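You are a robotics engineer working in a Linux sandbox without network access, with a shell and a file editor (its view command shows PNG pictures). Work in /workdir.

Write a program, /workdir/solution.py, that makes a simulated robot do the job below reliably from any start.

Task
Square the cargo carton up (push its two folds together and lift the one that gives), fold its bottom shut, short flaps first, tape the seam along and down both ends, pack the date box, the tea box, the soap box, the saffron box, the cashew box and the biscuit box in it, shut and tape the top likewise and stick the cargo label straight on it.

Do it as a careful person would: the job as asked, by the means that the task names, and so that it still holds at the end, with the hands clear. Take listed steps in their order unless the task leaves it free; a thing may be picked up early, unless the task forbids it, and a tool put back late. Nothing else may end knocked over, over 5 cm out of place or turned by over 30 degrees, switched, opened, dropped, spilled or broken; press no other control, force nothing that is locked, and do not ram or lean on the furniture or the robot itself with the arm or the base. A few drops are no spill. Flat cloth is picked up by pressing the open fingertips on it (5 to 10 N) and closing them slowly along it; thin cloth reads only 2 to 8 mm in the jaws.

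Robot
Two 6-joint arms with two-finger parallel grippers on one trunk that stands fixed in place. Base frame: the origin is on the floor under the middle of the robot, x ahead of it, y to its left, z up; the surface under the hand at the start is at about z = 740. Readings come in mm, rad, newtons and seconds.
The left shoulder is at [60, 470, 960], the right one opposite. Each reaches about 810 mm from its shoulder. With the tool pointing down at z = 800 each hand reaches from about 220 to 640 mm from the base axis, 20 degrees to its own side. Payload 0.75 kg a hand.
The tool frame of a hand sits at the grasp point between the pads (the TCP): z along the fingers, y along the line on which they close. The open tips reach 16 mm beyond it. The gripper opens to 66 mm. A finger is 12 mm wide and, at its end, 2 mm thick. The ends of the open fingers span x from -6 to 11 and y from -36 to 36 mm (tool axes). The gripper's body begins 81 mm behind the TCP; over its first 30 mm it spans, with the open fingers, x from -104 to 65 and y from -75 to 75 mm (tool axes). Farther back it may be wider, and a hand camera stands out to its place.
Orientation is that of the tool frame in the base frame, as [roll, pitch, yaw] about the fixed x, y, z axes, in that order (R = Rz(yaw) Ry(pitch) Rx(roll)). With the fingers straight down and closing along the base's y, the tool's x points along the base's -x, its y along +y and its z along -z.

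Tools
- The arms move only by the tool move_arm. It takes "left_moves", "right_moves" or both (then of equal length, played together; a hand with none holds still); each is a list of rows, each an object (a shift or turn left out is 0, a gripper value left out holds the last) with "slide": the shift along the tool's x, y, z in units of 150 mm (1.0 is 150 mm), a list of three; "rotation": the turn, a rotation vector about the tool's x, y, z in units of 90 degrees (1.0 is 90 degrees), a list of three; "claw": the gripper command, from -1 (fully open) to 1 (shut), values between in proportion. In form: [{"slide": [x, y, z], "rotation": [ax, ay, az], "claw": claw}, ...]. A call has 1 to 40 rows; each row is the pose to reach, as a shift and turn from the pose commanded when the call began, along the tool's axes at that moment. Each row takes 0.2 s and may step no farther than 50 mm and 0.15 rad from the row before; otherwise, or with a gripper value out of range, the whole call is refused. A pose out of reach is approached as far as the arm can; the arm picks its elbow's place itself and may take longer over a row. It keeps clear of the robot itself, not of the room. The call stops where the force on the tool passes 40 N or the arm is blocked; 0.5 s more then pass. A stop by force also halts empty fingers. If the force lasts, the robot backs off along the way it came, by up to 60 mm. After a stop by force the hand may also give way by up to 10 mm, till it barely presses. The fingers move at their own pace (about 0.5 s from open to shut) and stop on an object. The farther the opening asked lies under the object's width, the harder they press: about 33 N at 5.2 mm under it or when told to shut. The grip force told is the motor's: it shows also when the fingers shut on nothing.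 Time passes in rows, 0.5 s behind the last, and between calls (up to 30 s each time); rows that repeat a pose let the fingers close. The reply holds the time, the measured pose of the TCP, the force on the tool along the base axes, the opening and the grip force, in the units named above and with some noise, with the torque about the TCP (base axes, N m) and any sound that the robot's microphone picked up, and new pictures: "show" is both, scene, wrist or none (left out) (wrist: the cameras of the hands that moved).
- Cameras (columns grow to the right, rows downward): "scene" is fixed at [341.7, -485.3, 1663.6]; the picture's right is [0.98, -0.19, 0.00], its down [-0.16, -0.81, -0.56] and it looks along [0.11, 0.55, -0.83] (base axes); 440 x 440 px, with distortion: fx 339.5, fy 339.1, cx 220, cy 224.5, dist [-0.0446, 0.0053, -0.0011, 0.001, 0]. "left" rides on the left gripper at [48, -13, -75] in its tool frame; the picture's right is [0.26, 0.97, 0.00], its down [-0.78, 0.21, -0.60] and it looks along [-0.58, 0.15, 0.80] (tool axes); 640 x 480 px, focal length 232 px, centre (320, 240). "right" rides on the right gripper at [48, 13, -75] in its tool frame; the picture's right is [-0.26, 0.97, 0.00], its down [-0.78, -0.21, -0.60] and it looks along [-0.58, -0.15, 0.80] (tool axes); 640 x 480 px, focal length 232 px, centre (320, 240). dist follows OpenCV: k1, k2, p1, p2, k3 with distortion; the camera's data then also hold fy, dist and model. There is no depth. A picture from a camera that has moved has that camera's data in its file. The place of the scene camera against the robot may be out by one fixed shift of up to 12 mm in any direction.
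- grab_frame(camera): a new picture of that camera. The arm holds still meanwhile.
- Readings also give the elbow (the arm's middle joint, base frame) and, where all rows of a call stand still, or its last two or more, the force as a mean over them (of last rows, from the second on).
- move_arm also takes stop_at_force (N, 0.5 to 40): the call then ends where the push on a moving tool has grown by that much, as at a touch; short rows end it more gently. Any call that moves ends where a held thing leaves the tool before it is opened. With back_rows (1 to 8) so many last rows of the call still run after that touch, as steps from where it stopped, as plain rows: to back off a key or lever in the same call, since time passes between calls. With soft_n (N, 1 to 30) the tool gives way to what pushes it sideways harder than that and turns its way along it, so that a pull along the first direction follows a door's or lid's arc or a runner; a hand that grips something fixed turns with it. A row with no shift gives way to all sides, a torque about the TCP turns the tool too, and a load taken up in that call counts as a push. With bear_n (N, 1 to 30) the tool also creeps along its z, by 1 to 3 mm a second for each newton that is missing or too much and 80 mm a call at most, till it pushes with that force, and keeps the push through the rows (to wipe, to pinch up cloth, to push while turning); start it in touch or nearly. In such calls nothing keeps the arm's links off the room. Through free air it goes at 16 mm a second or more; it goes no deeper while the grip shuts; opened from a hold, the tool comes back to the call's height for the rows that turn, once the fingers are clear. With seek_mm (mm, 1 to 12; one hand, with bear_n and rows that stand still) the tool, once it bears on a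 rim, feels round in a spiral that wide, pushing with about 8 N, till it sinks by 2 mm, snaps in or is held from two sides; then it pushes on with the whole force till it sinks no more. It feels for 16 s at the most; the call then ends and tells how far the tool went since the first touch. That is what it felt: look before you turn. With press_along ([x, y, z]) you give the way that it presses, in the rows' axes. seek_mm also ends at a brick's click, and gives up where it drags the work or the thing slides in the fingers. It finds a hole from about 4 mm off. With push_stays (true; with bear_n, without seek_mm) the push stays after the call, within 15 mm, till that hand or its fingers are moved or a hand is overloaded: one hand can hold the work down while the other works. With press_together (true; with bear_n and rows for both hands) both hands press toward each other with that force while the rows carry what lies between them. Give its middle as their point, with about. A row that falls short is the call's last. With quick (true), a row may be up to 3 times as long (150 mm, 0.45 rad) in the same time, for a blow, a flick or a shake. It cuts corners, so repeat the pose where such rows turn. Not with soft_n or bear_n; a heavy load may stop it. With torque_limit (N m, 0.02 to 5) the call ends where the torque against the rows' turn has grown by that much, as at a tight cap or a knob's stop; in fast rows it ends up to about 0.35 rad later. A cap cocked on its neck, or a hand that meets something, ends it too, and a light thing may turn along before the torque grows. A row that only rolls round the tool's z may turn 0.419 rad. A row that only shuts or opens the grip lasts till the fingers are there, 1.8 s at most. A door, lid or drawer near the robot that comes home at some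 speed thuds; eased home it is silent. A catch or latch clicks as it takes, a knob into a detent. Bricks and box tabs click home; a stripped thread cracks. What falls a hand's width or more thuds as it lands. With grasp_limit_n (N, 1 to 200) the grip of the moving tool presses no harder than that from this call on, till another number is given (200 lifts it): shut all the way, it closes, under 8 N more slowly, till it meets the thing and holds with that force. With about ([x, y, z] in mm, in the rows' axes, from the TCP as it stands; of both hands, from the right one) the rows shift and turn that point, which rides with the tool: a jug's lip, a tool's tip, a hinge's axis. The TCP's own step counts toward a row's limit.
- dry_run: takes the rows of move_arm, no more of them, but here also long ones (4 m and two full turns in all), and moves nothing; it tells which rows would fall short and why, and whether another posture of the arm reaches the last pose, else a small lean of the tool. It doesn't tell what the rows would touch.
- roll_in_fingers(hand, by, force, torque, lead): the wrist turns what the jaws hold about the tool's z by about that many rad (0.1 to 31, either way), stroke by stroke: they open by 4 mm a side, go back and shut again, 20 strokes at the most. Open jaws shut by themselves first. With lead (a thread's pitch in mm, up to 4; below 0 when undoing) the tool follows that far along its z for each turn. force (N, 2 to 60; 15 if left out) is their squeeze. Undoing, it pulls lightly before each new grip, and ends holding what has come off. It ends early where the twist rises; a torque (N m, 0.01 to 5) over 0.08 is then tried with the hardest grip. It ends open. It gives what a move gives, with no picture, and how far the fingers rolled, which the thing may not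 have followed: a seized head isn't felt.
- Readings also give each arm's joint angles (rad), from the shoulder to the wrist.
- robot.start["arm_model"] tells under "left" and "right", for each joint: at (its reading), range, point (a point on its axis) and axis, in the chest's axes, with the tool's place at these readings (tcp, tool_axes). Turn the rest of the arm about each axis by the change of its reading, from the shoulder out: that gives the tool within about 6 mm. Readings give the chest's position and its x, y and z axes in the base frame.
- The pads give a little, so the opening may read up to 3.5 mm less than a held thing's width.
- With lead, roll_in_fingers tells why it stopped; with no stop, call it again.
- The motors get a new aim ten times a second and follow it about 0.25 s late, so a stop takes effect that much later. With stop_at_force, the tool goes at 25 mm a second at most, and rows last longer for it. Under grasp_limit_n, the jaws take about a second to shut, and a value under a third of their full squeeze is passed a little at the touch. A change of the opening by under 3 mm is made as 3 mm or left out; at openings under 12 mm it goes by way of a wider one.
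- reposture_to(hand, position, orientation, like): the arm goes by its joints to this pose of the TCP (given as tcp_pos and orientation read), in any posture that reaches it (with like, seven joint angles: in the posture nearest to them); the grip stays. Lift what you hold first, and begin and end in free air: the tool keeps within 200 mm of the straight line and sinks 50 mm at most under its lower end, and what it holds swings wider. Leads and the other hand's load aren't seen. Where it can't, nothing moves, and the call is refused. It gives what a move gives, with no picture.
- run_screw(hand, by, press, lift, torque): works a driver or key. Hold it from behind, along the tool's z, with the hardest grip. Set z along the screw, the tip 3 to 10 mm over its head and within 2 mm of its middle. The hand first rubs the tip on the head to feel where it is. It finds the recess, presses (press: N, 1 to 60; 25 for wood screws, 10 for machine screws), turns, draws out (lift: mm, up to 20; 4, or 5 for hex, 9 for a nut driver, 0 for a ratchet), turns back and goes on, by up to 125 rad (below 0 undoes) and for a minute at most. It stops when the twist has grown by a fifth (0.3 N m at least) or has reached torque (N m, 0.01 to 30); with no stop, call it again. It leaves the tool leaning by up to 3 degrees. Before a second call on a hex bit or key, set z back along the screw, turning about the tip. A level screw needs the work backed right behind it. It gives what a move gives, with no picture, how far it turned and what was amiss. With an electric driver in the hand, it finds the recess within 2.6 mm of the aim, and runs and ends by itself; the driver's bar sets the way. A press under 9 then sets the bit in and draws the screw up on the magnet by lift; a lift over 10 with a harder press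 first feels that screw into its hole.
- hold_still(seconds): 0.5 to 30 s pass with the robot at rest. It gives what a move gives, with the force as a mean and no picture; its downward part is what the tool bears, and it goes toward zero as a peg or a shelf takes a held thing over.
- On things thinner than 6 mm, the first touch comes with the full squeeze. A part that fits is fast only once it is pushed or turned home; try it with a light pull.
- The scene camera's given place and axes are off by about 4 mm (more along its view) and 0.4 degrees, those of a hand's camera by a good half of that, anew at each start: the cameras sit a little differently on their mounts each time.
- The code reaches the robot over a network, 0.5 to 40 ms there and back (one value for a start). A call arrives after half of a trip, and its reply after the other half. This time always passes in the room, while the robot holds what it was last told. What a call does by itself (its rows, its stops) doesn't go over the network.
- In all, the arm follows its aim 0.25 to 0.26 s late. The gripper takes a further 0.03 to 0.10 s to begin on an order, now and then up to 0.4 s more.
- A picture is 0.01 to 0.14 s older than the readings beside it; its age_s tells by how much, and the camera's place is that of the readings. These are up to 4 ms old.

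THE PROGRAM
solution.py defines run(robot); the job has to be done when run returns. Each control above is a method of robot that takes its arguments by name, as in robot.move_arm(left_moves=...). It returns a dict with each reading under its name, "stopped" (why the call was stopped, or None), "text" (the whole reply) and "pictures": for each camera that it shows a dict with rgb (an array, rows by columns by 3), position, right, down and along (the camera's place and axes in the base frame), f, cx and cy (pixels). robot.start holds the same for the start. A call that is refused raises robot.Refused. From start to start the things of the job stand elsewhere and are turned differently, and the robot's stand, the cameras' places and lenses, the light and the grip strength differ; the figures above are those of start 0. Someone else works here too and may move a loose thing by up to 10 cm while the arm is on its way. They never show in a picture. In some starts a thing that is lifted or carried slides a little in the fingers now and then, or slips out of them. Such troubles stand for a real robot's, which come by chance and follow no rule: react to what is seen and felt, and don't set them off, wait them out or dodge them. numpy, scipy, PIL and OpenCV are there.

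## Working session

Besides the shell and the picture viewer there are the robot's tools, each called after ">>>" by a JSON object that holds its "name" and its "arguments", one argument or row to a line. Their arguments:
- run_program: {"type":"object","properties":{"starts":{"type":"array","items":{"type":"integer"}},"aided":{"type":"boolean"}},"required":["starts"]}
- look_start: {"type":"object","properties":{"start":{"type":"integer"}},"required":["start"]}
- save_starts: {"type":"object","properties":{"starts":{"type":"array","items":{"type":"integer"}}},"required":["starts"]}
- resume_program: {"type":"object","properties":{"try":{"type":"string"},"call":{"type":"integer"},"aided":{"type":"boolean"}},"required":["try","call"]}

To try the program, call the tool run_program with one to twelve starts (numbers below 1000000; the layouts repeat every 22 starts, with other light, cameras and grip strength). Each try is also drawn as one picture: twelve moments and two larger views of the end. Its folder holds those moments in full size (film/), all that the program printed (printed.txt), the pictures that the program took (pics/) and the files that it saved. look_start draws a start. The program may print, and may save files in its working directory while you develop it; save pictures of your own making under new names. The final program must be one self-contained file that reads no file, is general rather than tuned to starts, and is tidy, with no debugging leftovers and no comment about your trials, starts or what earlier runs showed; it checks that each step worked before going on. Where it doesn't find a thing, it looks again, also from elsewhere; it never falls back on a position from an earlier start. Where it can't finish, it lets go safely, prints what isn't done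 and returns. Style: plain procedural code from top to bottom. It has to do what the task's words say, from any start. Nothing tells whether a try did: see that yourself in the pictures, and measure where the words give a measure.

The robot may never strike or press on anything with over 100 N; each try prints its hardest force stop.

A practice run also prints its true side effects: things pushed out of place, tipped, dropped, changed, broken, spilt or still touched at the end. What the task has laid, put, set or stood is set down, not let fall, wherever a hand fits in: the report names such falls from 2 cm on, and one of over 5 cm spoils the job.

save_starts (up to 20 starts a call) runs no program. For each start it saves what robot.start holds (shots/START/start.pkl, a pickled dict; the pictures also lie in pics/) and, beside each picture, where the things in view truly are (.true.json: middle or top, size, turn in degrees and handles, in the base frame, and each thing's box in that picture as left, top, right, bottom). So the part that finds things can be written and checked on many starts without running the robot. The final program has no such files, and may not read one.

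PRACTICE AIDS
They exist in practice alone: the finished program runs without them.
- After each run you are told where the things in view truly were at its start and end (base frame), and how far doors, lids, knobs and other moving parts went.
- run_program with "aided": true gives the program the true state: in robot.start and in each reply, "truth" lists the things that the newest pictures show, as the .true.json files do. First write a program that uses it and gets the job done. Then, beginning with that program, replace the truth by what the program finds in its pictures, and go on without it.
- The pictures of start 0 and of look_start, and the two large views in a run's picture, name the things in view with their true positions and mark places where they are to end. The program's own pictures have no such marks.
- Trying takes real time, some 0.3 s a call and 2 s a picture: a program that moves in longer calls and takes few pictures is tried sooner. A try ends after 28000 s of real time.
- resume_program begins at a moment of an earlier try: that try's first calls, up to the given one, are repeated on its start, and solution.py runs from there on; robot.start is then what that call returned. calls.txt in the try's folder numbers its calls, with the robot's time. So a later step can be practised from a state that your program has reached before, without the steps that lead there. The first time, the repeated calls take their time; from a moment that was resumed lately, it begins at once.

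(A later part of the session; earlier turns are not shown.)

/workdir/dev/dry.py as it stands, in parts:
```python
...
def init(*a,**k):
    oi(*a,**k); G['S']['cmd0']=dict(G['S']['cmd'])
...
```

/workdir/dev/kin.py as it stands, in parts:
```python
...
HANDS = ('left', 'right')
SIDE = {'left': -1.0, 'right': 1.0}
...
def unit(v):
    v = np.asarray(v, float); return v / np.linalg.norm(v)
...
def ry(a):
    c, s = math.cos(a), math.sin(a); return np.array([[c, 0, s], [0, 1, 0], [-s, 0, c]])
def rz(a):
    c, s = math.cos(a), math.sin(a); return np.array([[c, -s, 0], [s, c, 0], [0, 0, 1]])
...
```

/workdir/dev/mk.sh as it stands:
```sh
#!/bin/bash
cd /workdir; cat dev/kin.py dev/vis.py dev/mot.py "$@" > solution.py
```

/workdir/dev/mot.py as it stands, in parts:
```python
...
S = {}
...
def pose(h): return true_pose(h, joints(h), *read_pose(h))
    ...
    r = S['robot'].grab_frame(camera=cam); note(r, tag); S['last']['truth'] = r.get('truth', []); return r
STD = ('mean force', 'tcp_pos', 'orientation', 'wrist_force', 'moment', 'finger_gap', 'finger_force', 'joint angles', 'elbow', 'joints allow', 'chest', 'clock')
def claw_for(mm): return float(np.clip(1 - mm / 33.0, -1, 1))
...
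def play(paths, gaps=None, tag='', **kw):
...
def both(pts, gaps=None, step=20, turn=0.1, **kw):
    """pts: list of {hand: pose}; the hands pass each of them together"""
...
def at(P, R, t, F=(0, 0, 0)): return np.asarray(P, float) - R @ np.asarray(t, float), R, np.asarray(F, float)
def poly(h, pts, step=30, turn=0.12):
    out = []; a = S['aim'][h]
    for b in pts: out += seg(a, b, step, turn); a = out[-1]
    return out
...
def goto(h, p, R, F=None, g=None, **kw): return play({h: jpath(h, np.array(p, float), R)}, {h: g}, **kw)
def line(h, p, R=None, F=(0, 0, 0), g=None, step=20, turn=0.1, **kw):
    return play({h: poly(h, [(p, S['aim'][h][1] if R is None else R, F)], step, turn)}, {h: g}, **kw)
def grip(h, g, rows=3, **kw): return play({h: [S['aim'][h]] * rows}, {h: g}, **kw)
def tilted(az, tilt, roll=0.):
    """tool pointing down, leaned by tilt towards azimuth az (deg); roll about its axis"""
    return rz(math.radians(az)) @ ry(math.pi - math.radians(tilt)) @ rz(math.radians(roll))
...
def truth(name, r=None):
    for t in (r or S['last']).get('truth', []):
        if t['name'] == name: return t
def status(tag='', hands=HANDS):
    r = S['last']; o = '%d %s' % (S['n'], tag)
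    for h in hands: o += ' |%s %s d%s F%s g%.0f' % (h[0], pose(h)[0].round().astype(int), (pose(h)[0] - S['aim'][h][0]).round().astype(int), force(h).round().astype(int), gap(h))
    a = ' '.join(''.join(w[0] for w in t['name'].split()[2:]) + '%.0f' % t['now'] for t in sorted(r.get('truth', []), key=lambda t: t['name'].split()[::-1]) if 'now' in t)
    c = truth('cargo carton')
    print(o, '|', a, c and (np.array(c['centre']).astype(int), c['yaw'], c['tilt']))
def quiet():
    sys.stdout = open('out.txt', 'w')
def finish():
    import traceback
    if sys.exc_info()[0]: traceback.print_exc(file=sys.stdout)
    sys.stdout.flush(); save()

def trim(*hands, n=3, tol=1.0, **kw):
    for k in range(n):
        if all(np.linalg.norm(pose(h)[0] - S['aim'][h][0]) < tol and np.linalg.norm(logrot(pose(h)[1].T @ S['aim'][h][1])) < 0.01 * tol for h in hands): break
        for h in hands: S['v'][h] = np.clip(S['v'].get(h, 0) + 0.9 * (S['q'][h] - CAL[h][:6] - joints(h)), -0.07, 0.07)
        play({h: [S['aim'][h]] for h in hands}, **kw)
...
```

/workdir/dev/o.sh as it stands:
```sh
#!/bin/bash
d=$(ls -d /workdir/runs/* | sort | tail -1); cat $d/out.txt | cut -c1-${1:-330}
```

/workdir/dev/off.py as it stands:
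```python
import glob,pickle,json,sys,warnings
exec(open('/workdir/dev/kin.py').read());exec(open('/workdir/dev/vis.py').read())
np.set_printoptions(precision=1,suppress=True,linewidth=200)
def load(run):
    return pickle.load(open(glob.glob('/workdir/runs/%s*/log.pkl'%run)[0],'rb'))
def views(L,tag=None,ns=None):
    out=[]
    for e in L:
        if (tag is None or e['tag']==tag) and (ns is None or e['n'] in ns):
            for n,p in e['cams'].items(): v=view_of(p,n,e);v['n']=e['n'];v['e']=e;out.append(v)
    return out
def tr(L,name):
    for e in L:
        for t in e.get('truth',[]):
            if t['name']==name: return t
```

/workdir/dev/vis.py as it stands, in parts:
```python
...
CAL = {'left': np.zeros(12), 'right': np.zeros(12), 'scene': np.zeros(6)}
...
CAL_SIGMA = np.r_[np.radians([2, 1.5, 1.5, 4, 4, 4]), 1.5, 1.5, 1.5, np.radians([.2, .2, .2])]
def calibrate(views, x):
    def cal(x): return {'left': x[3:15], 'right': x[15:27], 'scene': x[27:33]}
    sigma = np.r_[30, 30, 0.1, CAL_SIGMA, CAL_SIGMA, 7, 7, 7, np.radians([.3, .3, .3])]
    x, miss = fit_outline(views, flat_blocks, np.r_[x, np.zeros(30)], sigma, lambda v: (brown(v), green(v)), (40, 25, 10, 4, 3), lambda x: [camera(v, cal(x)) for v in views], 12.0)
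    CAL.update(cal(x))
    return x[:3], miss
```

```bash
cd /workdir; dev/o.sh; python3 dev/up.py - 3 left:t 360,130,770 240
```

```text
52  roller [381. 133. 761.] d [-0.8  1.4 -2.6] F [0.2 0.2 4.2] gap 21.7 ([356.0, 134.0, 910.0], 5.0, 89, [[294.0, 129.0, 981.0]]) []
JUMP right  16 [ 74.3  27.2  92.6 -19.4   0.8 164.1] [ 73.7  27.5  92.2  14.9   1.  129.5]
JUMP right  17 [ 74.9  27.   93.1 125.   -1.   19.9] [ 74.3  27.2  92.6 -19.4   0.8 164.1]
54  !! None ["right hand out of reach, approached as far as the arm can: row 17 (row 17: the arm can't take that pose from this posture; short by 5.0 mm and 0.017 rad)"]
54  roller [297. 131. 757.] d [0. 0. 0.] F [1.5 2.1 2.2] gap 21.7 ([273.0, 132.0, 909.0], 4.0, 88, [[209.0, 126.0, 979.0]]) []
56  !! None ['right hand out of reach, approached as far as the arm can: row 3 (row 3: joint 6 at its end (1 is at the shoulder); short by 3.0 mm and 0.0 rad)']
56  roller [275. 133. 766.] d [0. 0. 0.] F [ 1.8  4.6 -6.1] gap 21.7 ([258.0, 133.0, 917.0], 6.0, 89, [[200.0, 126.0, 992.0]]) []
61  roller [419. 141. 762.] d [-0.1  4.3 -0.9] F [0.3 1.1 3.7] gap 21.7 ([396.0, 140.0, 910.0], 5.0, 89, [[335.0, 134.0, 983.0]]) []
63  roller [393. 133. 759.] d [11.   1.8 -4.8] F [3.1 3.6 2.3] gap 21.7 ([369.0, 133.0, 909.0], 3.0, 88, [[304.0, 129.0, 978.0]]) []
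65  roller [384. 124. 782.] d [  8.3  -1.3 -19.6] F [-0.2  1.2 -6.3] gap 21.7 ([364.0, 129.0, 931.0], 1.0, 88, [[303.0, 127.0, 1005.0]]) []
66  |l [376 309 836] d[-4  0 -7] F[ 1  0 -2] g66 |r [322 133 969] d[  8  -1 -20] F[ 0  1 -6] g22 | bbf0 fbf0 lbf0 ftf0 ltf0 lw2 (array([381, 101, 742]), -85.0, 0)
/workdir/runs/022_start18 6 (1440, 768)
```

View /workdir/v.png

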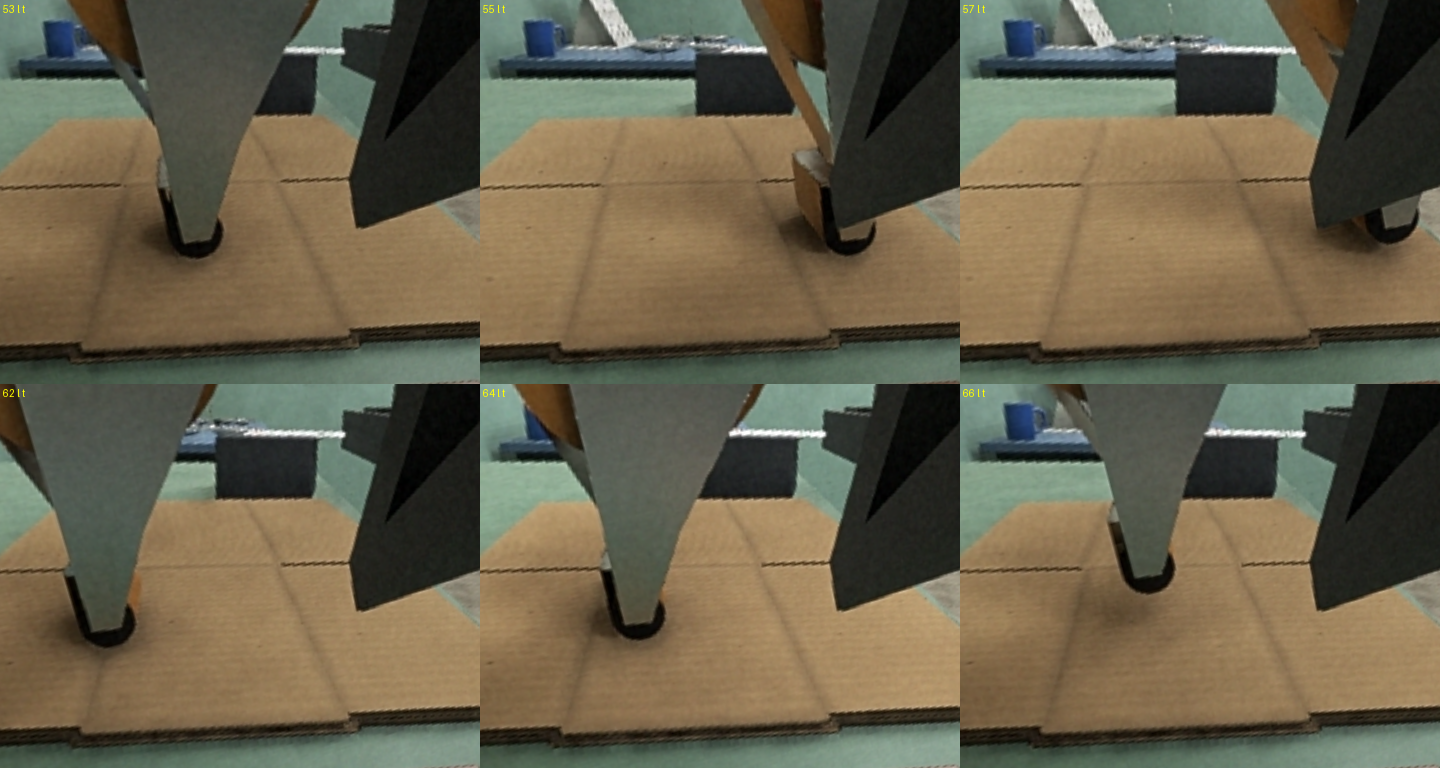

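```bash
cd /workdir
cat > dev/e10.py <<'E'
def run(robot):
    init(robot,('013',9)); quiet()
    try:
        o=np.array([427,96,740.])+[0,11,0]; C=rz(math.radians(17)); T=[2,0,16]
        def RR(th): return C@tilted(90,30+min(th,90)*0.2,90)
        def rp(th,F,d=(0,0,0)):
            return at(o+C@([0,-120-170*math.cos(math.radians(th)),170*math.sin(math.radians(th))+1]+np.array(d)),RR(th),T,[0,0,-F])
        line('left',pose('left')[0]+[0,60,80],show='scene');status()
        line('right',*rp(124,0,[0,0,90]),step=45,show='scene',tag='a');status()
        grip('right',0,10);status()
        grip('right',0,40);status()
    finally: finish()
E
dev/mk.sh dev/e10.py
```

```text
(no output)
```

>>> {"name": "resume_program", "arguments": {
  "try": "013_start0",
  "call": 9,
  "aided": true
}}

```text
start 0: the program ran to its end; ended at 46 s after 4 calls; force stops 0; side effects: none; picture: runs/023_start0/film.png
truly, at the start (base frame, mm): cargo carton middle [427.0, 107.0, 742.0], turned -73.0 degrees; date box middle [347.0, 339.0, 758.0], turned -76.0 degrees; cargo carton inside top [385.0, 94.0, 828.0], turned -73.0 degrees; tea box middle [352.0, 494.0, 760.0], turned -90.0 degrees; soap box middle [657.0, 161.0, 755.0], turned 98.0 degrees; saffron box middle [480.0, 331.0, 751.0], turned -47.0 degrees; cashew box middle [605.0, 279.0, 759.0], turned 175.0 degrees; biscuit box middle [533.0, 547.0, 757.0], turned 87.0 degrees; cargo label middle [360.0, -310.0, 815.0], turned -65.0 degrees; cargo carton front bottom flap middle [338.0, 80.0, 742.0], turned to 0.0 degrees (shut 90.0, open 0.0); cargo carton left bottom flap middle [331.0, 115.0, 749.0], turned to 0.0 degrees (shut 90.0, open 0.0); cargo carton back bottom flap middle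 [387.0, -83.0, 752.0], turned to 0.0 degrees (shut 90.0, open 0.0); cargo carton left wall middle [417.0, 141.0, 749.0], turned to 2.0 degrees (shut 90.0, open 0.0); cargo carton back wall middle [477.0, -55.0, 752.0], turned to 178.0 degrees (shut 90.0, open 0.0); cargo carton left top flap middle [503.0, 167.0, 749.0], turned to 0.0 degrees (shut 90.0, open 0.0); cargo carton front top flap middle [517.0, 135.0, 742.0], turned to 0.0 degrees (shut 90.0, open 0.0)
truly, at the end (base frame, mm): cargo carton middle [425.0, 101.0, 742.0], turned -73.0 degrees; date box middle [347.0, 339.0, 758.0], turned -76.0 degrees; tea box middle [352.0, 494.0, 760.0], turned -90.0 degrees; soap box middle [657.0, 161.0, 755.0], turned 98.0 degrees; saffron box middle [480.0, 331.0, 751.0], turned -47.0 degrees; cashew box middle [605.0, 279.0, 759.0], turned 175.0 degrees; biscuit box middle [533.0, 547.0, 757.0], turned 87.0 degrees; cargo label middle [360.0, -310.0, 815.0], turned -65.0 degrees; cargo carton back wall middle [445.0, 37.0, 902.0], turned to 113.4 degrees (shut 90.0, open 0.0); cargo carton back top flap middle [535.0, 64.0, 902.0], turned to 0.0 degrees (shut 90.0, open 0.0); cargo carton back bottom flap middle [355.0, 10.0, 902.0], turned to 0.0 degrees (shut 90.0, open 0.0); cargo carton left wall middle [400.0, 186.0, 822.0], turned to 66.6 degrees (shut 90.0, open 0.0); cargo carton right wall middle [471.0, -47.0, 821.0], turned to 66.6 degrees (shut 90.0, open 0.0); cargo carton left top flap middle [486.0, 212.0, 822.0], turned to -0.0 degrees (shut 90.0, open 0.0); cargo carton right top flap middle [557.0, -21.0, 821.0], turned to 0.0 degrees (shut 90.0, open 0.0); cargo carton left bottom flap middle [314.0, 159.0, 822.0], turned to -0.0 degrees (shut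 90.0, open 0.0)
truly, parts that move: cargo carton front bottom flap turns from 90 (shut) to 0 (open) degrees: 0 at the start, 0 to 0 on the way, 0 at the end; cargo carton left bottom flap turns from 90 (shut) to 0 (open) degrees: 0 at the start, 0 to 0 on the way, -0 at the end; cargo carton back bottom flap turns from 90 (shut) to 0 (open) degrees: 0 at the start, 0 to 0 on the way, 0 at the end; cargo carton left wall turns from 90 (shut) to 0 (open) degrees: 2 at the start, 2 to 126.3 on the way, 66.6 at the end; cargo carton back wall turns from 90 (shut) to 0 (open) degrees: 178 at the start, 53.7 to 178 on the way, 113.4 at the end; cargo carton left top flap turns from 90 (shut) to 0 (open) degrees: 0 at the start, 0 to 0 on the way, -0 at the end; cargo carton front top flap turns from 90 (shut) to 0 (open) degrees: 0 at the start, 0 to 0 on the way, 0 at the end; cargo carton back top flap turns from 90 (shut) to 0 (open) degrees: 0 at the start, 0 to 0 on the way, 0 at the end
```

```bash
cd /workdir; dev/o.sh
```

```text
10  |l [358 384 918] d[-2 -3 -3] F[ 1  1 -2] g0 |r [443  69 892] d[ 4 -3 -1] F[1 0 3] g0 | bbf0 rbf0 btf0 rtf0 bw54 lw126 rw126 (array([427,  97, 742]), -73.0, 0)
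11  |l [358 385 918] d[-2 -3 -2] F[-1  0 -3] g0 |r [442  71 975] d[ 2 -1 -8] F[-3 -3 -1] g0 | bbf0 btf0 ltf-0 rtf0 bw101 lw79 rw79 (array([425, 101, 742]), -73.0, 0)
12  |l [358 384 919] d[-2 -3 -2] F[ 1  0 -2] g0 |r [442  71 976] d[ 2 -2 -6] F[-1 -2 -1] g0 | bbf0 btf0 ltf-0 rtf0 bw113 lw67 rw67 (array([425, 101, 742]), -73.0, 0)
13  |l [359 385 920] d[-1 -2 -1] F[ 1 -1 -1] g0 |r [441  71 978] d[ 2 -1 -5] F[-1 -1  0] g0 | bbf0 btf0 ltf-0 rtf0 bw113 lw67 rw67 (array([425, 101, 742]), -73.0, 0)
```

```bash
cd /workdir
sed -i 's/^def calibrate(views, x):/def calibrate(views, x, loose=30):/; s/sigma = np.r_\[30, 30, 0.1, CAL_SIGMA/sigma = np.r_[loose, loose, 0.1, CAL_SIGMA/' dev/vis.py
cat > dev/t.py <<'E'
exec(open('/workdir/dev/off.py').read())
old=pickle.load(open('/workdir/dev/cal.pkl','rb'));new={}
for run in ('005_start0','005_start18'):
    L=load(run); t=tr(L,'cargo carton'); V=views(L,'cal')
    for k in CAL: CAL[k]=CAL[k]*0
    x0=np.r_[t['centre'][:2],math.radians(t['yaw']+90)]
    x,m=calibrate(V,x0,0.1); print(x0,x,np.degrees(x[2]),np.sqrt(np.mean(np.concatenate(m)**2)),np.median(np.abs(np.concatenate(m))))
    k=tuple(L[0]['left_tcp_pos']); new[k]=dict(CAL)
    for h in HANDS: print(np.degrees(CAL[h][:6]),np.degrees(old[k][h][:6]))
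pickle.dump(new,open('/workdir/dev/cal.pkl','wb'))
E
cp dev/cal.pkl dev/cal_free.pkl; python3 dev/t.py
```

```text
[427.  107.    0.3] [427.1 107.    0.3] 17.241501507309835 1.1510793746645789 0.5848354163160909
[ 1.7  1.1 -1.  -3.5 -0.7  1.5] [ 1.7  1.1 -1.  -3.5 -0.7  1.3]
[-0.8 -0.1  0.   2.4 -0.2  0.2] [-0.9 -0.  -0.   2.4 -0.2  0.2]
[383.  102.    0.1] [382.9 102.    0.1] 2.9568232947790847 1.3102602225931514 0.690570322061678
[ 1.8  0.8 -0.6 -6.1  1.3 -1.2] [ 1.8  0.7 -0.5 -6.1  1.3 -0.9]
[-1.8 -0.1 -0.3  2.7  2.7 -0.2] [-1.7 -0.1 -0.2  2.7  2.7 -0.4]
```

```bash
cd /workdir; cat > dev/e11.py <<'E'
def run(robot):
    init(robot); quiet()
    try:
        t=truth('cargo carton'); o=np.r_[t['centre'][:2],740.]; a=t['yaw']+90; C=rz(math.radians(a))
        T=[2,0,16]
        def RR(th): return C@tilted(90,np.interp(th,[0,90,150],[30,42,32]),90)
        RL=C@tilted(-90,32,90)
        goto('left',*at(o+C@[0,140,100],RL,T),g=0);line('left',*at(o+C@[0,136,30],RL,T))
        goto('right',*at(o+C@[0,-310,150],RR(0),T),g=0);line('right',*at(o+C@[0,-306,40],RR(0),T)); trim('left','right',n=2)
        both([{'left':at(o+C@[0,136,-2],RL,T),'right':at(o+C@[0,-306,4],RR(0),T)}],step=8)
        def fold(th): return np.array([0,-120-170*math.cos(math.radians(th)),170*math.sin(math.radians(th))+1])
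        def ps(th,F,s=0):
            f=fold(th); u=C@unit(np.array([0,120,0])-f)
            return {'left':at(o+C@[0,123-s,-2],RL,T,-u*F+[0,0,-2]),'right':at(o+C@(f+[0,-2-s,0]),RR(th),T,u*F)}
        both([ps(th,F) for th,F in ((2,5),(2,10),(10,10),(12,16),(20,15),(30,12),(45,8),(60,6),(70,5))],step=5,show='scene',tag='sq');status()
        s=o[1]-30
        both([ps(70,5,s),ps(85,4,s)],step=8,show='scene',tag='sq');status()
        o=o+C@[0,-s,0]
        def rp(th,F,d=(0,0,0)): return at(o+C@(fold(th)+d),RR(th),T,[0,0,-F])
        both([{'left':at(o+C@[0,140,10],RL,T),'right':rp(85,3)},{'left':at(o+C@[0,150,150],RL,T)},{'left':at(o+C@[0,330,200],RL,T)}],show='scene',tag='sq');status()
        for th in (100,120,135,148):
            play({'right':poly('right',[rp(th-8,2),rp(th,2)],5)},show='scene',tag='sq');status(str(th))
        play({'right':poly('right',[rp(th,0,[0,0,(148-th)*0.25]) for th in range(140,79,-10)],8)},show='scene',tag='sq');status()
        line('right',S['aim']['right'][0]+[0,-60,60],show='scene',tag='sq');status()
        grip('right',0,20,show='both',tag='sq');status()
    finally: finish()
E
dev/mk.sh dev/e11.py;  python3 dev/dry.py 18 -v 2>&1| grep -i -E "dry|Error"
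```

```text
  dry 1 left 29 [ 19.  11. 126.  55.  38. 168.] min q4 38
  dry 2 left 4 [ 19.  23. 127.  70.  31. 150.] min q4 31
  dry 3 right 9 [ 25.  14. 108.  33.  50.  -1.] min q4 50
  dry 4 right 6 [ 26.  28. 112.  45.  37. -17.] min q4 37
  dry 5 left 5 [ 19.  28. 126.  78.  29. 141.] min q4 29
  dry 5 right 5 [ 26.  34. 112.  50.  33. -24.] min q4 33
  dry 6 left 40 [ 23.  29. 125.  79.  29. 143.] min q4 29
  dry 6 right 40 [ 35.  22. 103.  45.  44.  -2.] min q4 33
  dry 7 left 10 [ 22.  29. 125.  79.  29. 143.] min q4 29
  dry 7 right 10 [39. 23. 97. 44. 45.  4.] min q4 44
  dry 8 left 15 [ 32.  32. 116.  75.  26. 157.] min q4 26
  dry 8 right 15 [ 35.  20. 101.  47.  47.  -2.] min q4 45
DRY jump left [ 29.  18. 119.  57.  33. 174.] [  28.   16.  119. -126.  -37.   -2.]
  dry 9 left 20 [  -2.   -6.  124. -138.  -66.  -12.] min q4 26
  dry 9 right 20 [ 34.  20. 101.  47.  47.  -1.] min q4 47
  dry 10 right 10 [40. 24. 95. 44. 45.  6.] min q4 45
  dry 11 right 13 [46. 32. 84. 36. 44. 18.] min q4 44
  dry 12 right 10 [50. 39. 76. 31. 44. 25.] min q4 44
  dry 13 right 8 [52. 45. 69. 28. 44. 30.] min q4 44
  dry 14 right 28 [ 33.  17. 101.  45.  49.   0.] min q4 44
  dry 15 right 5 [ 25.   8. 102.  41.  60.   1.] min q4 51
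  dry 16 right 20 [ 25.   8. 102.  41.  60.   1.] min q4 60
```

```bash
cd /workdir; sed -i 's/RL=C@tilted(-90,32,90)/RL=C@tilted(-90,32,-90)/' dev/e11.py; dev/mk.sh dev/e11.py;  python3 dev/dry.py 18 2>&1| grep -i -E "dry|Error"
```

```text
(no output)
```

>>> {"name": "run_program", "arguments": {
  "starts": [18],
  "aided": true
}}

```text
start 18: the program ran to its end; ended at 51 s after 18 calls; force stops 1, the hardest at 40 N; side effects: none; picture: runs/024_start18/film.png
truly, at the start (base frame, mm): cargo carton middle [383.0, 102.0, 742.0], turned -86.0 degrees; date box middle [331.0, 334.0, 758.0], turned 96.0 degrees; cargo carton inside top [339.0, 99.0, 828.0], turned -86.0 degrees; tea box middle [611.0, 442.0, 760.0], turned 66.0 degrees; soap box middle [308.0, 450.0, 755.0], turned -153.0 degrees; saffron box middle [509.0, 342.0, 751.0], turned -74.0 degrees; cashew box middle [619.0, 307.0, 759.0], turned 99.0 degrees; biscuit box middle [452.0, 475.0, 757.0], turned -20.0 degrees; cargo label middle [292.0, -286.0, 815.0], turned -101.0 degrees; cargo carton back bottom flap middle [300.0, -74.0, 752.0], turned to 0.0 degrees (shut 90.0, open 0.0); cargo carton back wall middle [394.0, -68.0, 752.0], turned to 178.0 degrees (shut 90.0, open 0.0); cargo carton front bottom flap middle [289.0, 96.0, 742.0], turned to 0.0 degrees (shut 90.0, open 0.0); cargo carton left bottom flap middle [291.0, 131.0, 749.0], turned to 0.0 degrees (shut 90.0, open 0.0); cargo carton left wall middle [381.0, 137.0, 749.0], turned to 2.0 degrees (shut 90.0, open 0.0); cargo carton back top flap middle [488.0, -62.0, 752.0], turned to 0.0 degrees (shut 90.0, open 0.0); cargo carton front top flap middle [477.0, 108.0, 742.0], turned to 0.0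 degrees (shut 90.0, open 0.0)
truly, at the end (base frame, mm): cargo carton middle [378.0, 174.0, 760.0], turned -86.0 degrees; date box middle [331.0, 334.0, 758.0], turned 96.0 degrees; cargo carton inside top [334.0, 157.0, 846.0], turned -86.0 degrees; tea box middle [611.0, 442.0, 760.0], turned 66.0 degrees; soap box middle [308.0, 450.0, 755.0], turned -153.0 degrees; saffron box middle [509.0, 342.0, 751.0], turned -74.0 degrees; cashew box middle [619.0, 307.0, 759.0], turned 99.0 degrees; biscuit box middle [452.0, 475.0, 757.0], turned -20.0 degrees; cargo label middle [290.0, -285.0, 815.0], turned -99.0 degrees; cargo carton left wall middle [375.0, 211.0, 805.0], turned to 23.9 degrees (shut 90.0, open 0.0); cargo carton left top flap middle [465.0, 217.0, 804.0], turned to 0.2 degrees (shut 90.0, open 0.0); cargo carton left bottom flap middle [286.0, 204.0, 804.0], turned to 0.2 degrees (shut 90.0, open 0.0); label feeder middle [315.0, -289.0, 777.0], turned -99.0 degrees; cargo carton back wall middle [390.0, 10.0, 808.0], turned to 156.1 degrees (shut 90.0, open 0.0); cargo carton right wall middle [393.0, -27.0, 764.0], turned to 23.9 degrees (shut 90.0, open 0.0); cargo carton back bottom flap middle [296.0, 3.0, 808.0], turned to 0.1 degrees (shut 90.0, open 0.0)
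truly, parts that move: cargo carton back bottom flap turns from 90 (shut) to 0 (open) degrees: 0 at the start, 0 to 0.1 on the way, 0.1 at the end; cargo carton back wall turns from 90 (shut) to 0 (open) degrees: 178 at the start, 112 to 178 on the way, 156.1 at the end; cargo carton front bottom flap turns from 90 (shut) to 0 (open) degrees: 0 at the start, -0.2 to 0.1 on the way, -0.2 at the end; cargo carton left bottom flap turns from 90 (shut) to 0 (open) degrees: 0 at the start, 0 to 0.2 on the way, 0.2 at the end; cargo carton left wall turns from 90 (shut) to 0 (open) degrees: 2 at the start, 2 to 68.1 on the way, 23.9 at the end; cargo carton back top flap turns from 90 (shut) to 0 (open) degrees: 0 at the start, 0 to 0.1 on the way, 0.1 at the end; cargo carton front top flap turns from 90 (shut) to 0 (open) degrees: 0 at the start, -0.2 to 0 on the way, -0.2 at the end; cargo carton left top flap turns from 90 (shut) to 0 (open) degrees: 0 at the start, 0 to 0.2 on the way, 0.2 at the end
```

```bash
cd /workdir; dev/o.sh; python3 dev/mont.py - 4 0.8 scene
```

```text
9  |l [373 235 751] d[-2  2  0] F[-3  8  7] g0 |r [404 -95 914] d[ 5 -7  1] F[-1 -8 11] g0 | lbf-0 rbf-0 btf0 ftf0 ltf0 bw112 lw68 (array([384, 102, 742]), -85.0, 0)
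10 sq !! stopped in row 5 (left hand): the force on the tool passed its limit at 40 N (the readings are from after the stop); the commanded pose is now the measured one ['stops so far: 1, the hardest at 40 N', 'stopped in row 5 (left hand): the force on the tool passed its limit at 40 N (the readings are from after the stop); th
10  |l [379 228 752] d[0 0 0] F[0 0 0] g0 |r [ 403 -118  908] d[0 0 0] F[-2 -3  0] g0 | lbf-0 rbf-0 btf0 ftf0 ltf0 bw118 lw62 (array([387,  94, 743]), -87.0, 0)
11 sq !! None ['stops so far: 1, the hardest at 40 N']
11  |l [366 366 951] d[ 0 -2 -2] F[ 3 -1  0] g0 |r [ 399 -111  921] d[-1  4 -1] F[0 0 0] g0 | bbf0 lbf0 rbf0 btf0 ltf0 bw156 lw24 (array([378, 174, 760]), -86.0, 9)
12 sq !! None ['stops so far: 1, the hardest at 40 N']
12 100 |l [365 367 952] d[-1 -1 -2] F[3 0 0] g0 |r [393 -68 920] d[-4  2 -1] F[-2 -2  1] g0 | bbf0 lbf0 rbf0 btf0 ltf0 bw156 lw24 (array([378, 174, 760]), -86.0, 9)
13 sq !! None ['stops so far: 1, the hardest at 40 N']
13 120 |l [365 367 952] d[-1 -1 -2] F[ 3 -2  0] g0 |r [390 -13 899] d[-3  1 -2] F[-3 -3  0] g0 | bbf0 lbf0 rbf0 btf0 ltf0 bw156 lw24 (array([378, 174, 760]), -86.0, 9)
14 sq !! None ['stops so far: 1, the hardest at 40 N']
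14 135 |l [365 367 951] d[-1 -1 -2] F[3 0 0] g0 |r [388  24 872] d[-2  2 -2] F[-4 -4  0] g0 | bbf0 fbf-0 rbf0 btf0 ftf-0 bw156 lw24 (array([378, 174, 760]), -86.0, 9)
15 sq !! None ['stops so far: 1, the hardest at 40 N']
15 148 |l [365 367 951] d[-2 -1 -2] F[ 2  0 -1] g0 |r [387  48 843] d[-2  2 -2] F[-3 -4  1] g0 | bbf0 fbf-0 rbf0 btf0 ftf-0 bw156 lw24 (array([378, 174, 760]), -86.0, 9)
16 sq !! None ['stops so far: 1, the hardest at 40 N']
16  |l [365 367 952] d[-2 -1 -2] F[ 1  0 -1] g0 |r [ 399 -119  935] d[-2 10 -3] F[3 3 0] g0 | bbf0 lbf0 rbf0 btf0 ltf0 bw156 lw24 (array([378, 174, 760]), -86.0, 9)
17 sq !! None ['stops so far: 1, the hardest at 40 N']
17  |l [365 367 952] d[-2 -1 -2] F[0 0 0] g0 |r [ 399 -181  994] d[-2  8 -4] F[3 1 0] g0 | bbf0 lbf0 btf0 ltf0 bw156 lw24 (array([378, 174, 760]), -86.0, 9)
18 sq !! None ['stops so far: 1, the hardest at 40 N']
18  |l [364 367 952] d[-2 -1 -2] F[0 0 0] g0 |r [ 398 -181  994] d[-3  8 -3] F[ 1  1 -1] g0 | bbf0 lbf0 ltf0 bw156 lw24 rw24 (array([378, 174, 760]), -86.0, 9)
/workdir/runs/024_start18 11 (1408, 1056)
```

View /workdir/v.png

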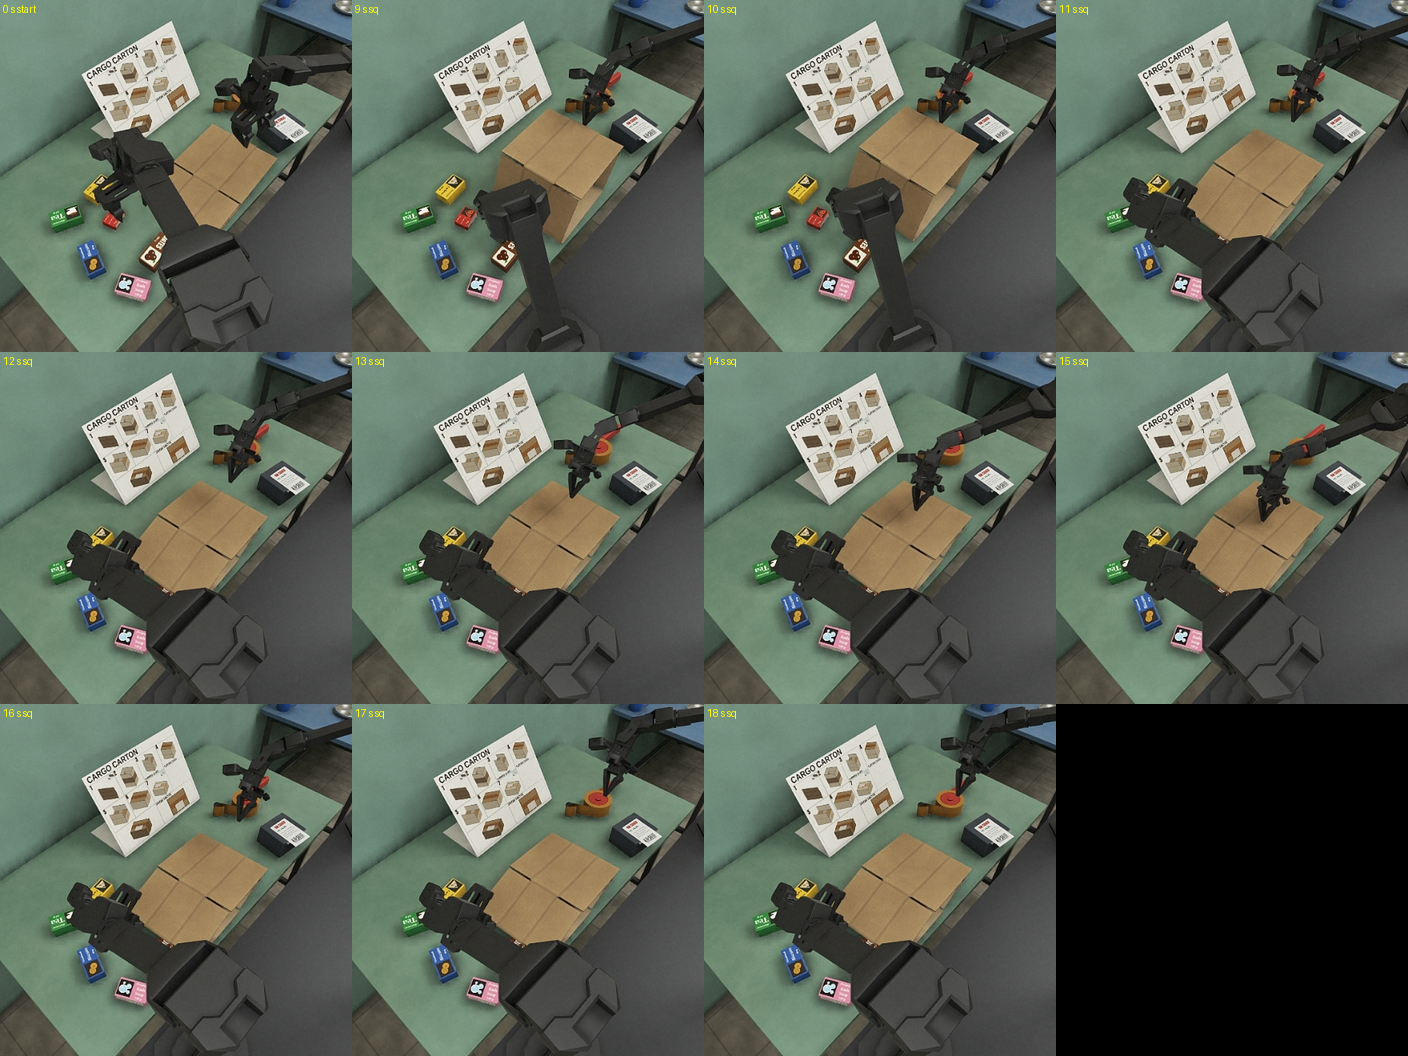

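```bash
cd /workdir; cat > dev/e11.py <<'E'
def run(robot):
    init(robot,('024',9)); quiet()
    try:
        o=np.array([383,102,740.]); C=rz(math.radians(4))
        T=[2,0,16]
        def RR(th): return C@tilted(90,np.interp(th,[0,90,150],[30,42,32]),90)
        RL=C@tilted(-90,32,-90)
        def fold(th): return np.array([0,-120-170*math.cos(math.radians(th)),170*math.sin(math.radians(th))+1])
        def rp(th,F,d=(0,0,0)): return at(o+C@(fold(th)+d),RR(th),T,[0,0,-F])
        s=o[1]-30
        both([{'left':at(o+C@[0,128,20],RL,T),'right':rp(85,3)}],step=5,show='scene',tag='sq');status()
        both([{'left':at(o+C@[0,122-s,20],RL,T),'right':rp(85,2,[0,-s,0])}],step=8,show='scene',tag='sq');status()
        o=o+C@[0,-s,0]
        both([{'left':at(o+C@[0,145,30],RL,T),'right':rp(85,3)},{'left':at(o+C@[0,170,150],RL,T)},{'left':at(o+C@[0,330,200],RL,T)}],show='scene',tag='sq');status()
        for th in (100,120,135,148):
            play({'right':poly('right',[rp(th-8,2),rp(th,2)],5)},show='scene',tag='sq');status(str(th))
        play({'right':poly('right',[rp(th,0,[0,0,(148-th)*0.25]) for th in range(140,79,-10)],8)},show='scene',tag='sq');status()
        line('right',S['aim']['right'][0]+[0,-60,60],show='scene',tag='sq');status()
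        grip('right',0,20,show='both',tag='sq');status()
    finally: finish()
E
sed -i "s/STD = ('mean force', /STD = ('mean force', 'stops so far', 'stopped in row', /" dev/mot.py
dev/mk.sh dev/e11.py;  python3 dev/dry.py 18 2>&1| grep -i -E "dry|Error"
```

```text
(no output)
```

>>> {"name": "resume_program", "arguments": {
  "try": "024_start18",
  "call": 9,
  "aided": true
}}

```text
start 18: the program ran to its end; ended at 54 s after 10 calls; force stops 0; side effects: none; picture: runs/025_start18/film.png
truly, at the start (base frame, mm): cargo carton middle [383.0, 102.0, 742.0], turned -86.0 degrees; date box middle [331.0, 334.0, 758.0], turned 96.0 degrees; cargo carton inside top [339.0, 99.0, 828.0], turned -86.0 degrees; tea box middle [611.0, 442.0, 760.0], turned 66.0 degrees; soap box middle [308.0, 450.0, 755.0], turned -153.0 degrees; saffron box middle [509.0, 342.0, 751.0], turned -74.0 degrees; cashew box middle [619.0, 307.0, 759.0], turned 99.0 degrees; biscuit box middle [452.0, 475.0, 757.0], turned -20.0 degrees; cargo label middle [292.0, -286.0, 815.0], turned -101.0 degrees; cargo carton back bottom flap middle [300.0, -74.0, 752.0], turned to 0.0 degrees (shut 90.0, open 0.0); cargo carton back wall middle [394.0, -68.0, 752.0], turned to 178.0 degrees (shut 90.0, open 0.0); cargo carton front bottom flap middle [289.0, 96.0, 742.0], turned to 0.0 degrees (shut 90.0, open 0.0); cargo carton left bottom flap middle [291.0, 131.0, 749.0], turned to 0.0 degrees (shut 90.0, open 0.0); cargo carton left wall middle [381.0, 137.0, 749.0], turned to 2.0 degrees (shut 90.0, open 0.0); cargo carton back top flap middle [488.0, -62.0, 752.0], turned to 0.0 degrees (shut 90.0, open 0.0); cargo carton front top flap middle [477.0,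 108.0, 742.0], turned to 0.0 degrees (shut 90.0, open 0.0)
truly, at the end (base frame, mm): cargo carton middle [386.0, 20.0, 742.0], turned -86.0 degrees; date box middle [331.0, 334.0, 758.0], turned 96.0 degrees; tea box middle [611.0, 442.0, 760.0], turned 66.0 degrees; soap box middle [308.0, 450.0, 755.0], turned -153.0 degrees; saffron box middle [509.0, 342.0, 751.0], turned -74.0 degrees; cashew box middle [619.0, 307.0, 759.0], turned 99.0 degrees; biscuit box middle [452.0, 475.0, 757.0], turned -20.0 degrees; cargo label middle [290.0, -285.0, 815.0], turned -99.0 degrees; cargo carton right wall middle [396.0, -109.0, 828.0], turned to 85.0 degrees (shut 90.0, open 0.0); cargo carton right top flap middle [485.0, -102.0, 828.0], turned to -0.0 degrees (shut 90.0, open 0.0); cargo carton right bottom flap middle [306.0, -115.0, 828.0], turned to -0.0 degrees (shut 90.0, open 0.0); cargo carton back wall middle [387.0, 6.0, 915.0], turned to 95.0 degrees (shut 90.0, open 0.0); cargo carton back top flap middle [481.0, 13.0, 915.0], turned to 0.0 degrees (shut 90.0, open 0.0); cargo carton back bottom flap middle [293.0, -1.0, 915.0], turned to 0.0 degrees (shut 90.0, open 0.0); label feeder middle [315.0, -289.0, 777.0], turned -99.0 degrees; cargo carton left wall middle [377.0, 134.0, 829.0], turned to 85.0 degrees (shut 90.0, open 0.0)
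truly, parts that move: cargo carton back bottom flap turns from 90 (shut) to 0 (open) degrees: 0 at the start, 0 to 0 on the way, 0 at the end; cargo carton back wall turns from 90 (shut) to 0 (open) degrees: 178 at the start, 45 to 178 on the way, 95 at the end; cargo carton front bottom flap turns from 90 (shut) to 0 (open) degrees: 0 at the start, 0 to 0.1 on the way, 0 at the end; cargo carton left bottom flap turns from 90 (shut) to 0 (open) degrees: 0 at the start, 0 to 0 on the way, -0 at the end; cargo carton left wall turns from 90 (shut) to 0 (open) degrees: 2 at the start, 2 to 95 on the way, 85 at the end; cargo carton back top flap turns from 90 (shut) to 0 (open) degrees: 0 at the start, 0 to 0 on the way, 0 at the end; cargo carton front top flap turns from 90 (shut) to 0 (open) degrees: 0 at the start, 0 to 0 on the way, 0 at the end; cargo carton left top flap turns from 90 (shut) to 0 (open) degrees: 0 at the start, 0 to 0 on the way, 0 at the end
```

```bash
cd /workdir; dev/o.sh; python3 dev/mont.py - 5 0.7 scene
```

```text
10  |l [371 241 763] d[ -4   3 -11] F[ 2  1 -4] g0 |r [401 -51 925] d[ 6 -9  3] F[-3 -8 11] g0 | lbf-0 rbf-0 btf0 ftf0 ltf0 bw97 lw83 (array([384, 103, 742]), -85.0, 0)
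11  |l [380 177 766] d[-1 16 -7] F[-4  9  3] g0 |r [ 406 -116  925] d[ 6 -2  2] F[ 3 -2  9] g0 | lbf-0 rbf-0 btf0 ftf0 ltf0 bw99 lw81 (array([391,  44, 742]), -86.0, 0)
12  |l [365 362 947] d[-1 -6 -7] F[ 4 -1 -1] g0 |r [ 406 -117  925] d[ 5 -2  2] F[ 2 -1 10] g0 | bbf0 lbf-0 rbf-0 btf0 bw99 lw81 (array([391,  44, 742]), -86.0, 0)
13 100 |l [365 362 947] d[-2 -6 -7] F[ 3  0 -1] g0 |r [403 -74 927] d[ 6 -4  6] F[-1 -3  9] g0 | bbf0 lbf-0 rbf-0 btf0 ftf0 bw85 lw95 (array([391,  44, 742]), -86.0, 0)
14 120 |l [364 363 947] d[-2 -5 -7] F[3 0 1] g0 |r [394 -11 910] d[1 3 9] F[0 1 9] g0 | bbf0 fbf0 rbf-0 btf0 ftf0 rtf-0 bw63 (array([391,  44, 742]), -86.0, 0)
15 135 |l [364 363 947] d[-2 -5 -7] F[2 0 0] g0 |r [400  15 879] d[ 9 -6  5] F[ 0 -7  8] g0 | bbf0 rbf-0 btf0 ftf0 rtf-0 bw45 rw135 (array([390,  26, 742]), -86.0, 0)
16 148 |l [364 363 947] d[-2 -5 -7] F[ 2 -1 -1] g0 |r [409  44 879] d[20 -2 34] F[ -5 -12  24] g0 | bbf0 rbf-0 btf0 ftf0 rtf-0 bw45 rw135 (array([391,  55, 742]), -87.0, 0)
17  |l [364 363 947] d[-3 -5 -7] F[2 0 1] g0 |r [ 399 -127  927] d[ -2   2 -10] F[3 2 0] g0 | bbf0 rbf-0 btf0 ftf0 bw95 lw85 (array([386,  20, 742]), -86.0, 0)
18  |l [363 363 947] d[-3 -5 -7] F[ 1  0 -1] g0 |r [ 401 -189  986] d[  0   0 -12] F[ 2  2 -1] g0 | bbf0 rbf-0 btf0 ltf0 bw95 lw85 (array([386,  20, 742]), -86.0, 0)
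19  |l [363 363 947] d[-3 -5 -7] F[ 1  0 -1] g0 |r [ 400 -190  986] d[ -1  -1 -12] F[ 2  1 -2] g0 | bbf0 rbf-0 btf0 rtf-0 bw95 lw85 rw85 (array([386,  20, 742]), -86.0, 0)
/workdir/runs/025_start18 10 (1540, 616)
```

View /workdir/v.png

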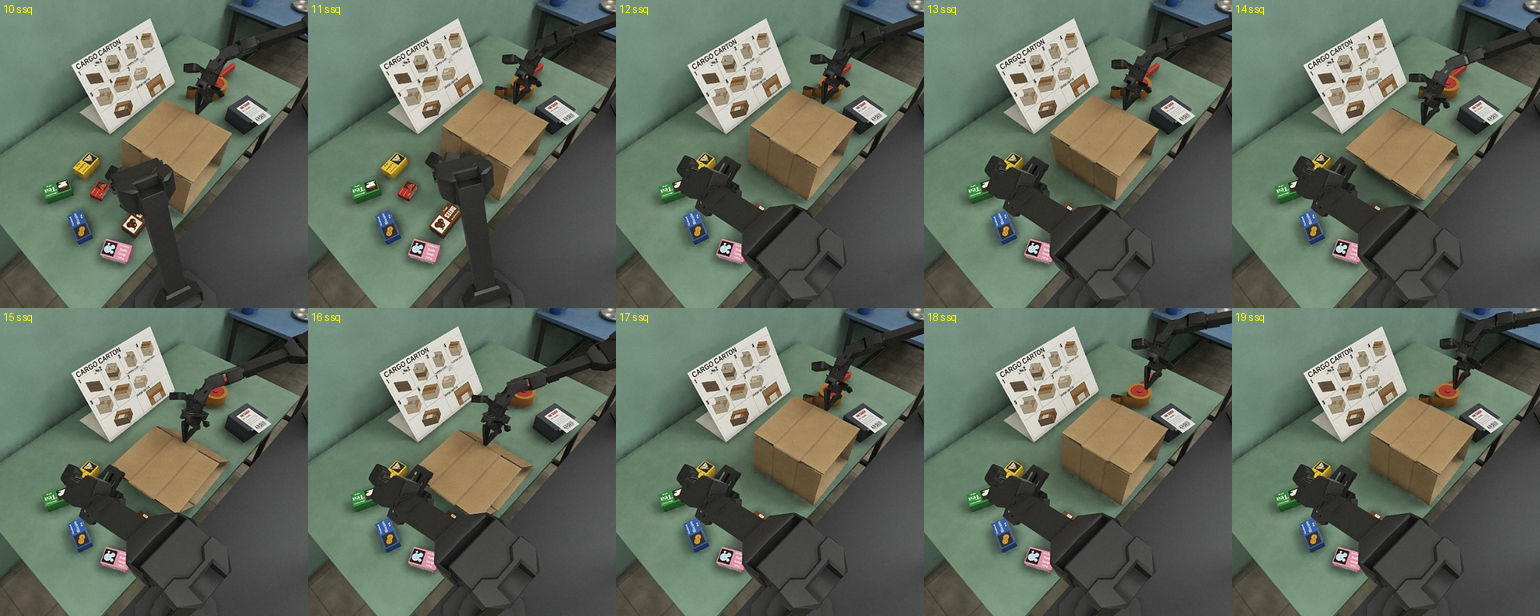

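```bash
cd /workdir
cat > dev/e12.py <<'E'
def run(robot):
    init(robot,('025',19)); quiet()
    try:
        for h in HANDS: S['v'][h]=np.zeros(6)
        c=np.array([386.5,13,828.5]); C=rz(math.radians(4))
        def hold(c,K,out,F):
            return {h:at(c+K@[0,-SIDE[h]*(123.5+out),8],K@ry(-math.pi/4)@tilted(90*SIDE[h],55,0),[-4,0,16],K@[0,SIDE[h]*F,0]) for h in HANDS}
        w=hold(c+[0,0,90],C,50,0)
        for h in HANDS: goto(h,*w[h],g=60)
        both([hold(c,C,20,0)]); trim('left','right',n=2); status()
        both([hold(c,C,0,0),hold(c,C,0,7)],step=5,show='both',tag='f'); status()
        c2=np.array([400,20,877.]); up=np.array([400,20,925.])
        both([hold((c+up)/2,C,0,7)],step=10,show='scene',tag='f'); status()
        both([hold(up,C@ry(math.radians(a)),0,7) for a in range(15,46,5)],step=10,show='scene',tag='f'); status()
        both([hold(up,C@ry(math.radians(a)),0,7) for a in range(50,91,5)],step=10,show='scene',tag='f'); status()
        K=C@ry(math.pi/2)
        both([hold(c2,K,0,7)],step=6,show='scene',tag='f'); status()
        both([hold(c2,K,0,0),hold(c2,K,30,0),hold(c2+[0,0,100],K,70,0)],step=10,show='both',tag='f'); status()
    finally: finish()
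E
dev/mk.sh dev/e12.py;  python3 dev/dry.py 18 -v 2>&1| grep -i -E "dry|Error"
```

```text
  dry 20 left 21 [ 25.   1. 143. -45. -41. -20.] min q4 1
  dry 21 right 21 [ 27.   9. 132. -69. -45. -12.] min q4 0
  dry 22 left 5 [ 31.  23. 140. -26. -53. -40.] min q4 43
  dry 22 right 5 [ 32.  28. 130. -50. -52. -33.] min q4 46
  dry 23 left 9 [ 36.  24. 137. -23. -52. -40.] min q4 51
  dry 23 right 9 [ 37.  28. 128. -47. -51. -33.] min q4 50
  dry 24 left 5 [ 34.  14. 137. -30. -43. -32.] min q4 43
  dry 24 right 5 [ 37.  20. 127. -54. -44. -23.] min q4 44
  dry 25 left 12 [ 24.  12. 117. -99. -50.  67.] min q4 34
  dry 25 right 12 [  31.   21.  103. -114.  -57.   71.] min q4 40
  dry 26 left 9 [  19.   28.   99. -104.  -79.  106.] min q4 53
  dry 26 right 9 [  27.   38.   81. -116.  -87.  111.] min q4 60
  dry 27 left 8 [  19.   34.  100. -103.  -77.   99.] min q4 77
  dry 27 right 8 [  27.   44.   82. -116.  -84.  106.] min q4 84
  dry 28 left 19 [   8.   19.  103. -110.  -88.  108.] min q4 77
  dry 28 right 19 [  17.   31.   85. -121.  -95.  112.] min q4 84
```

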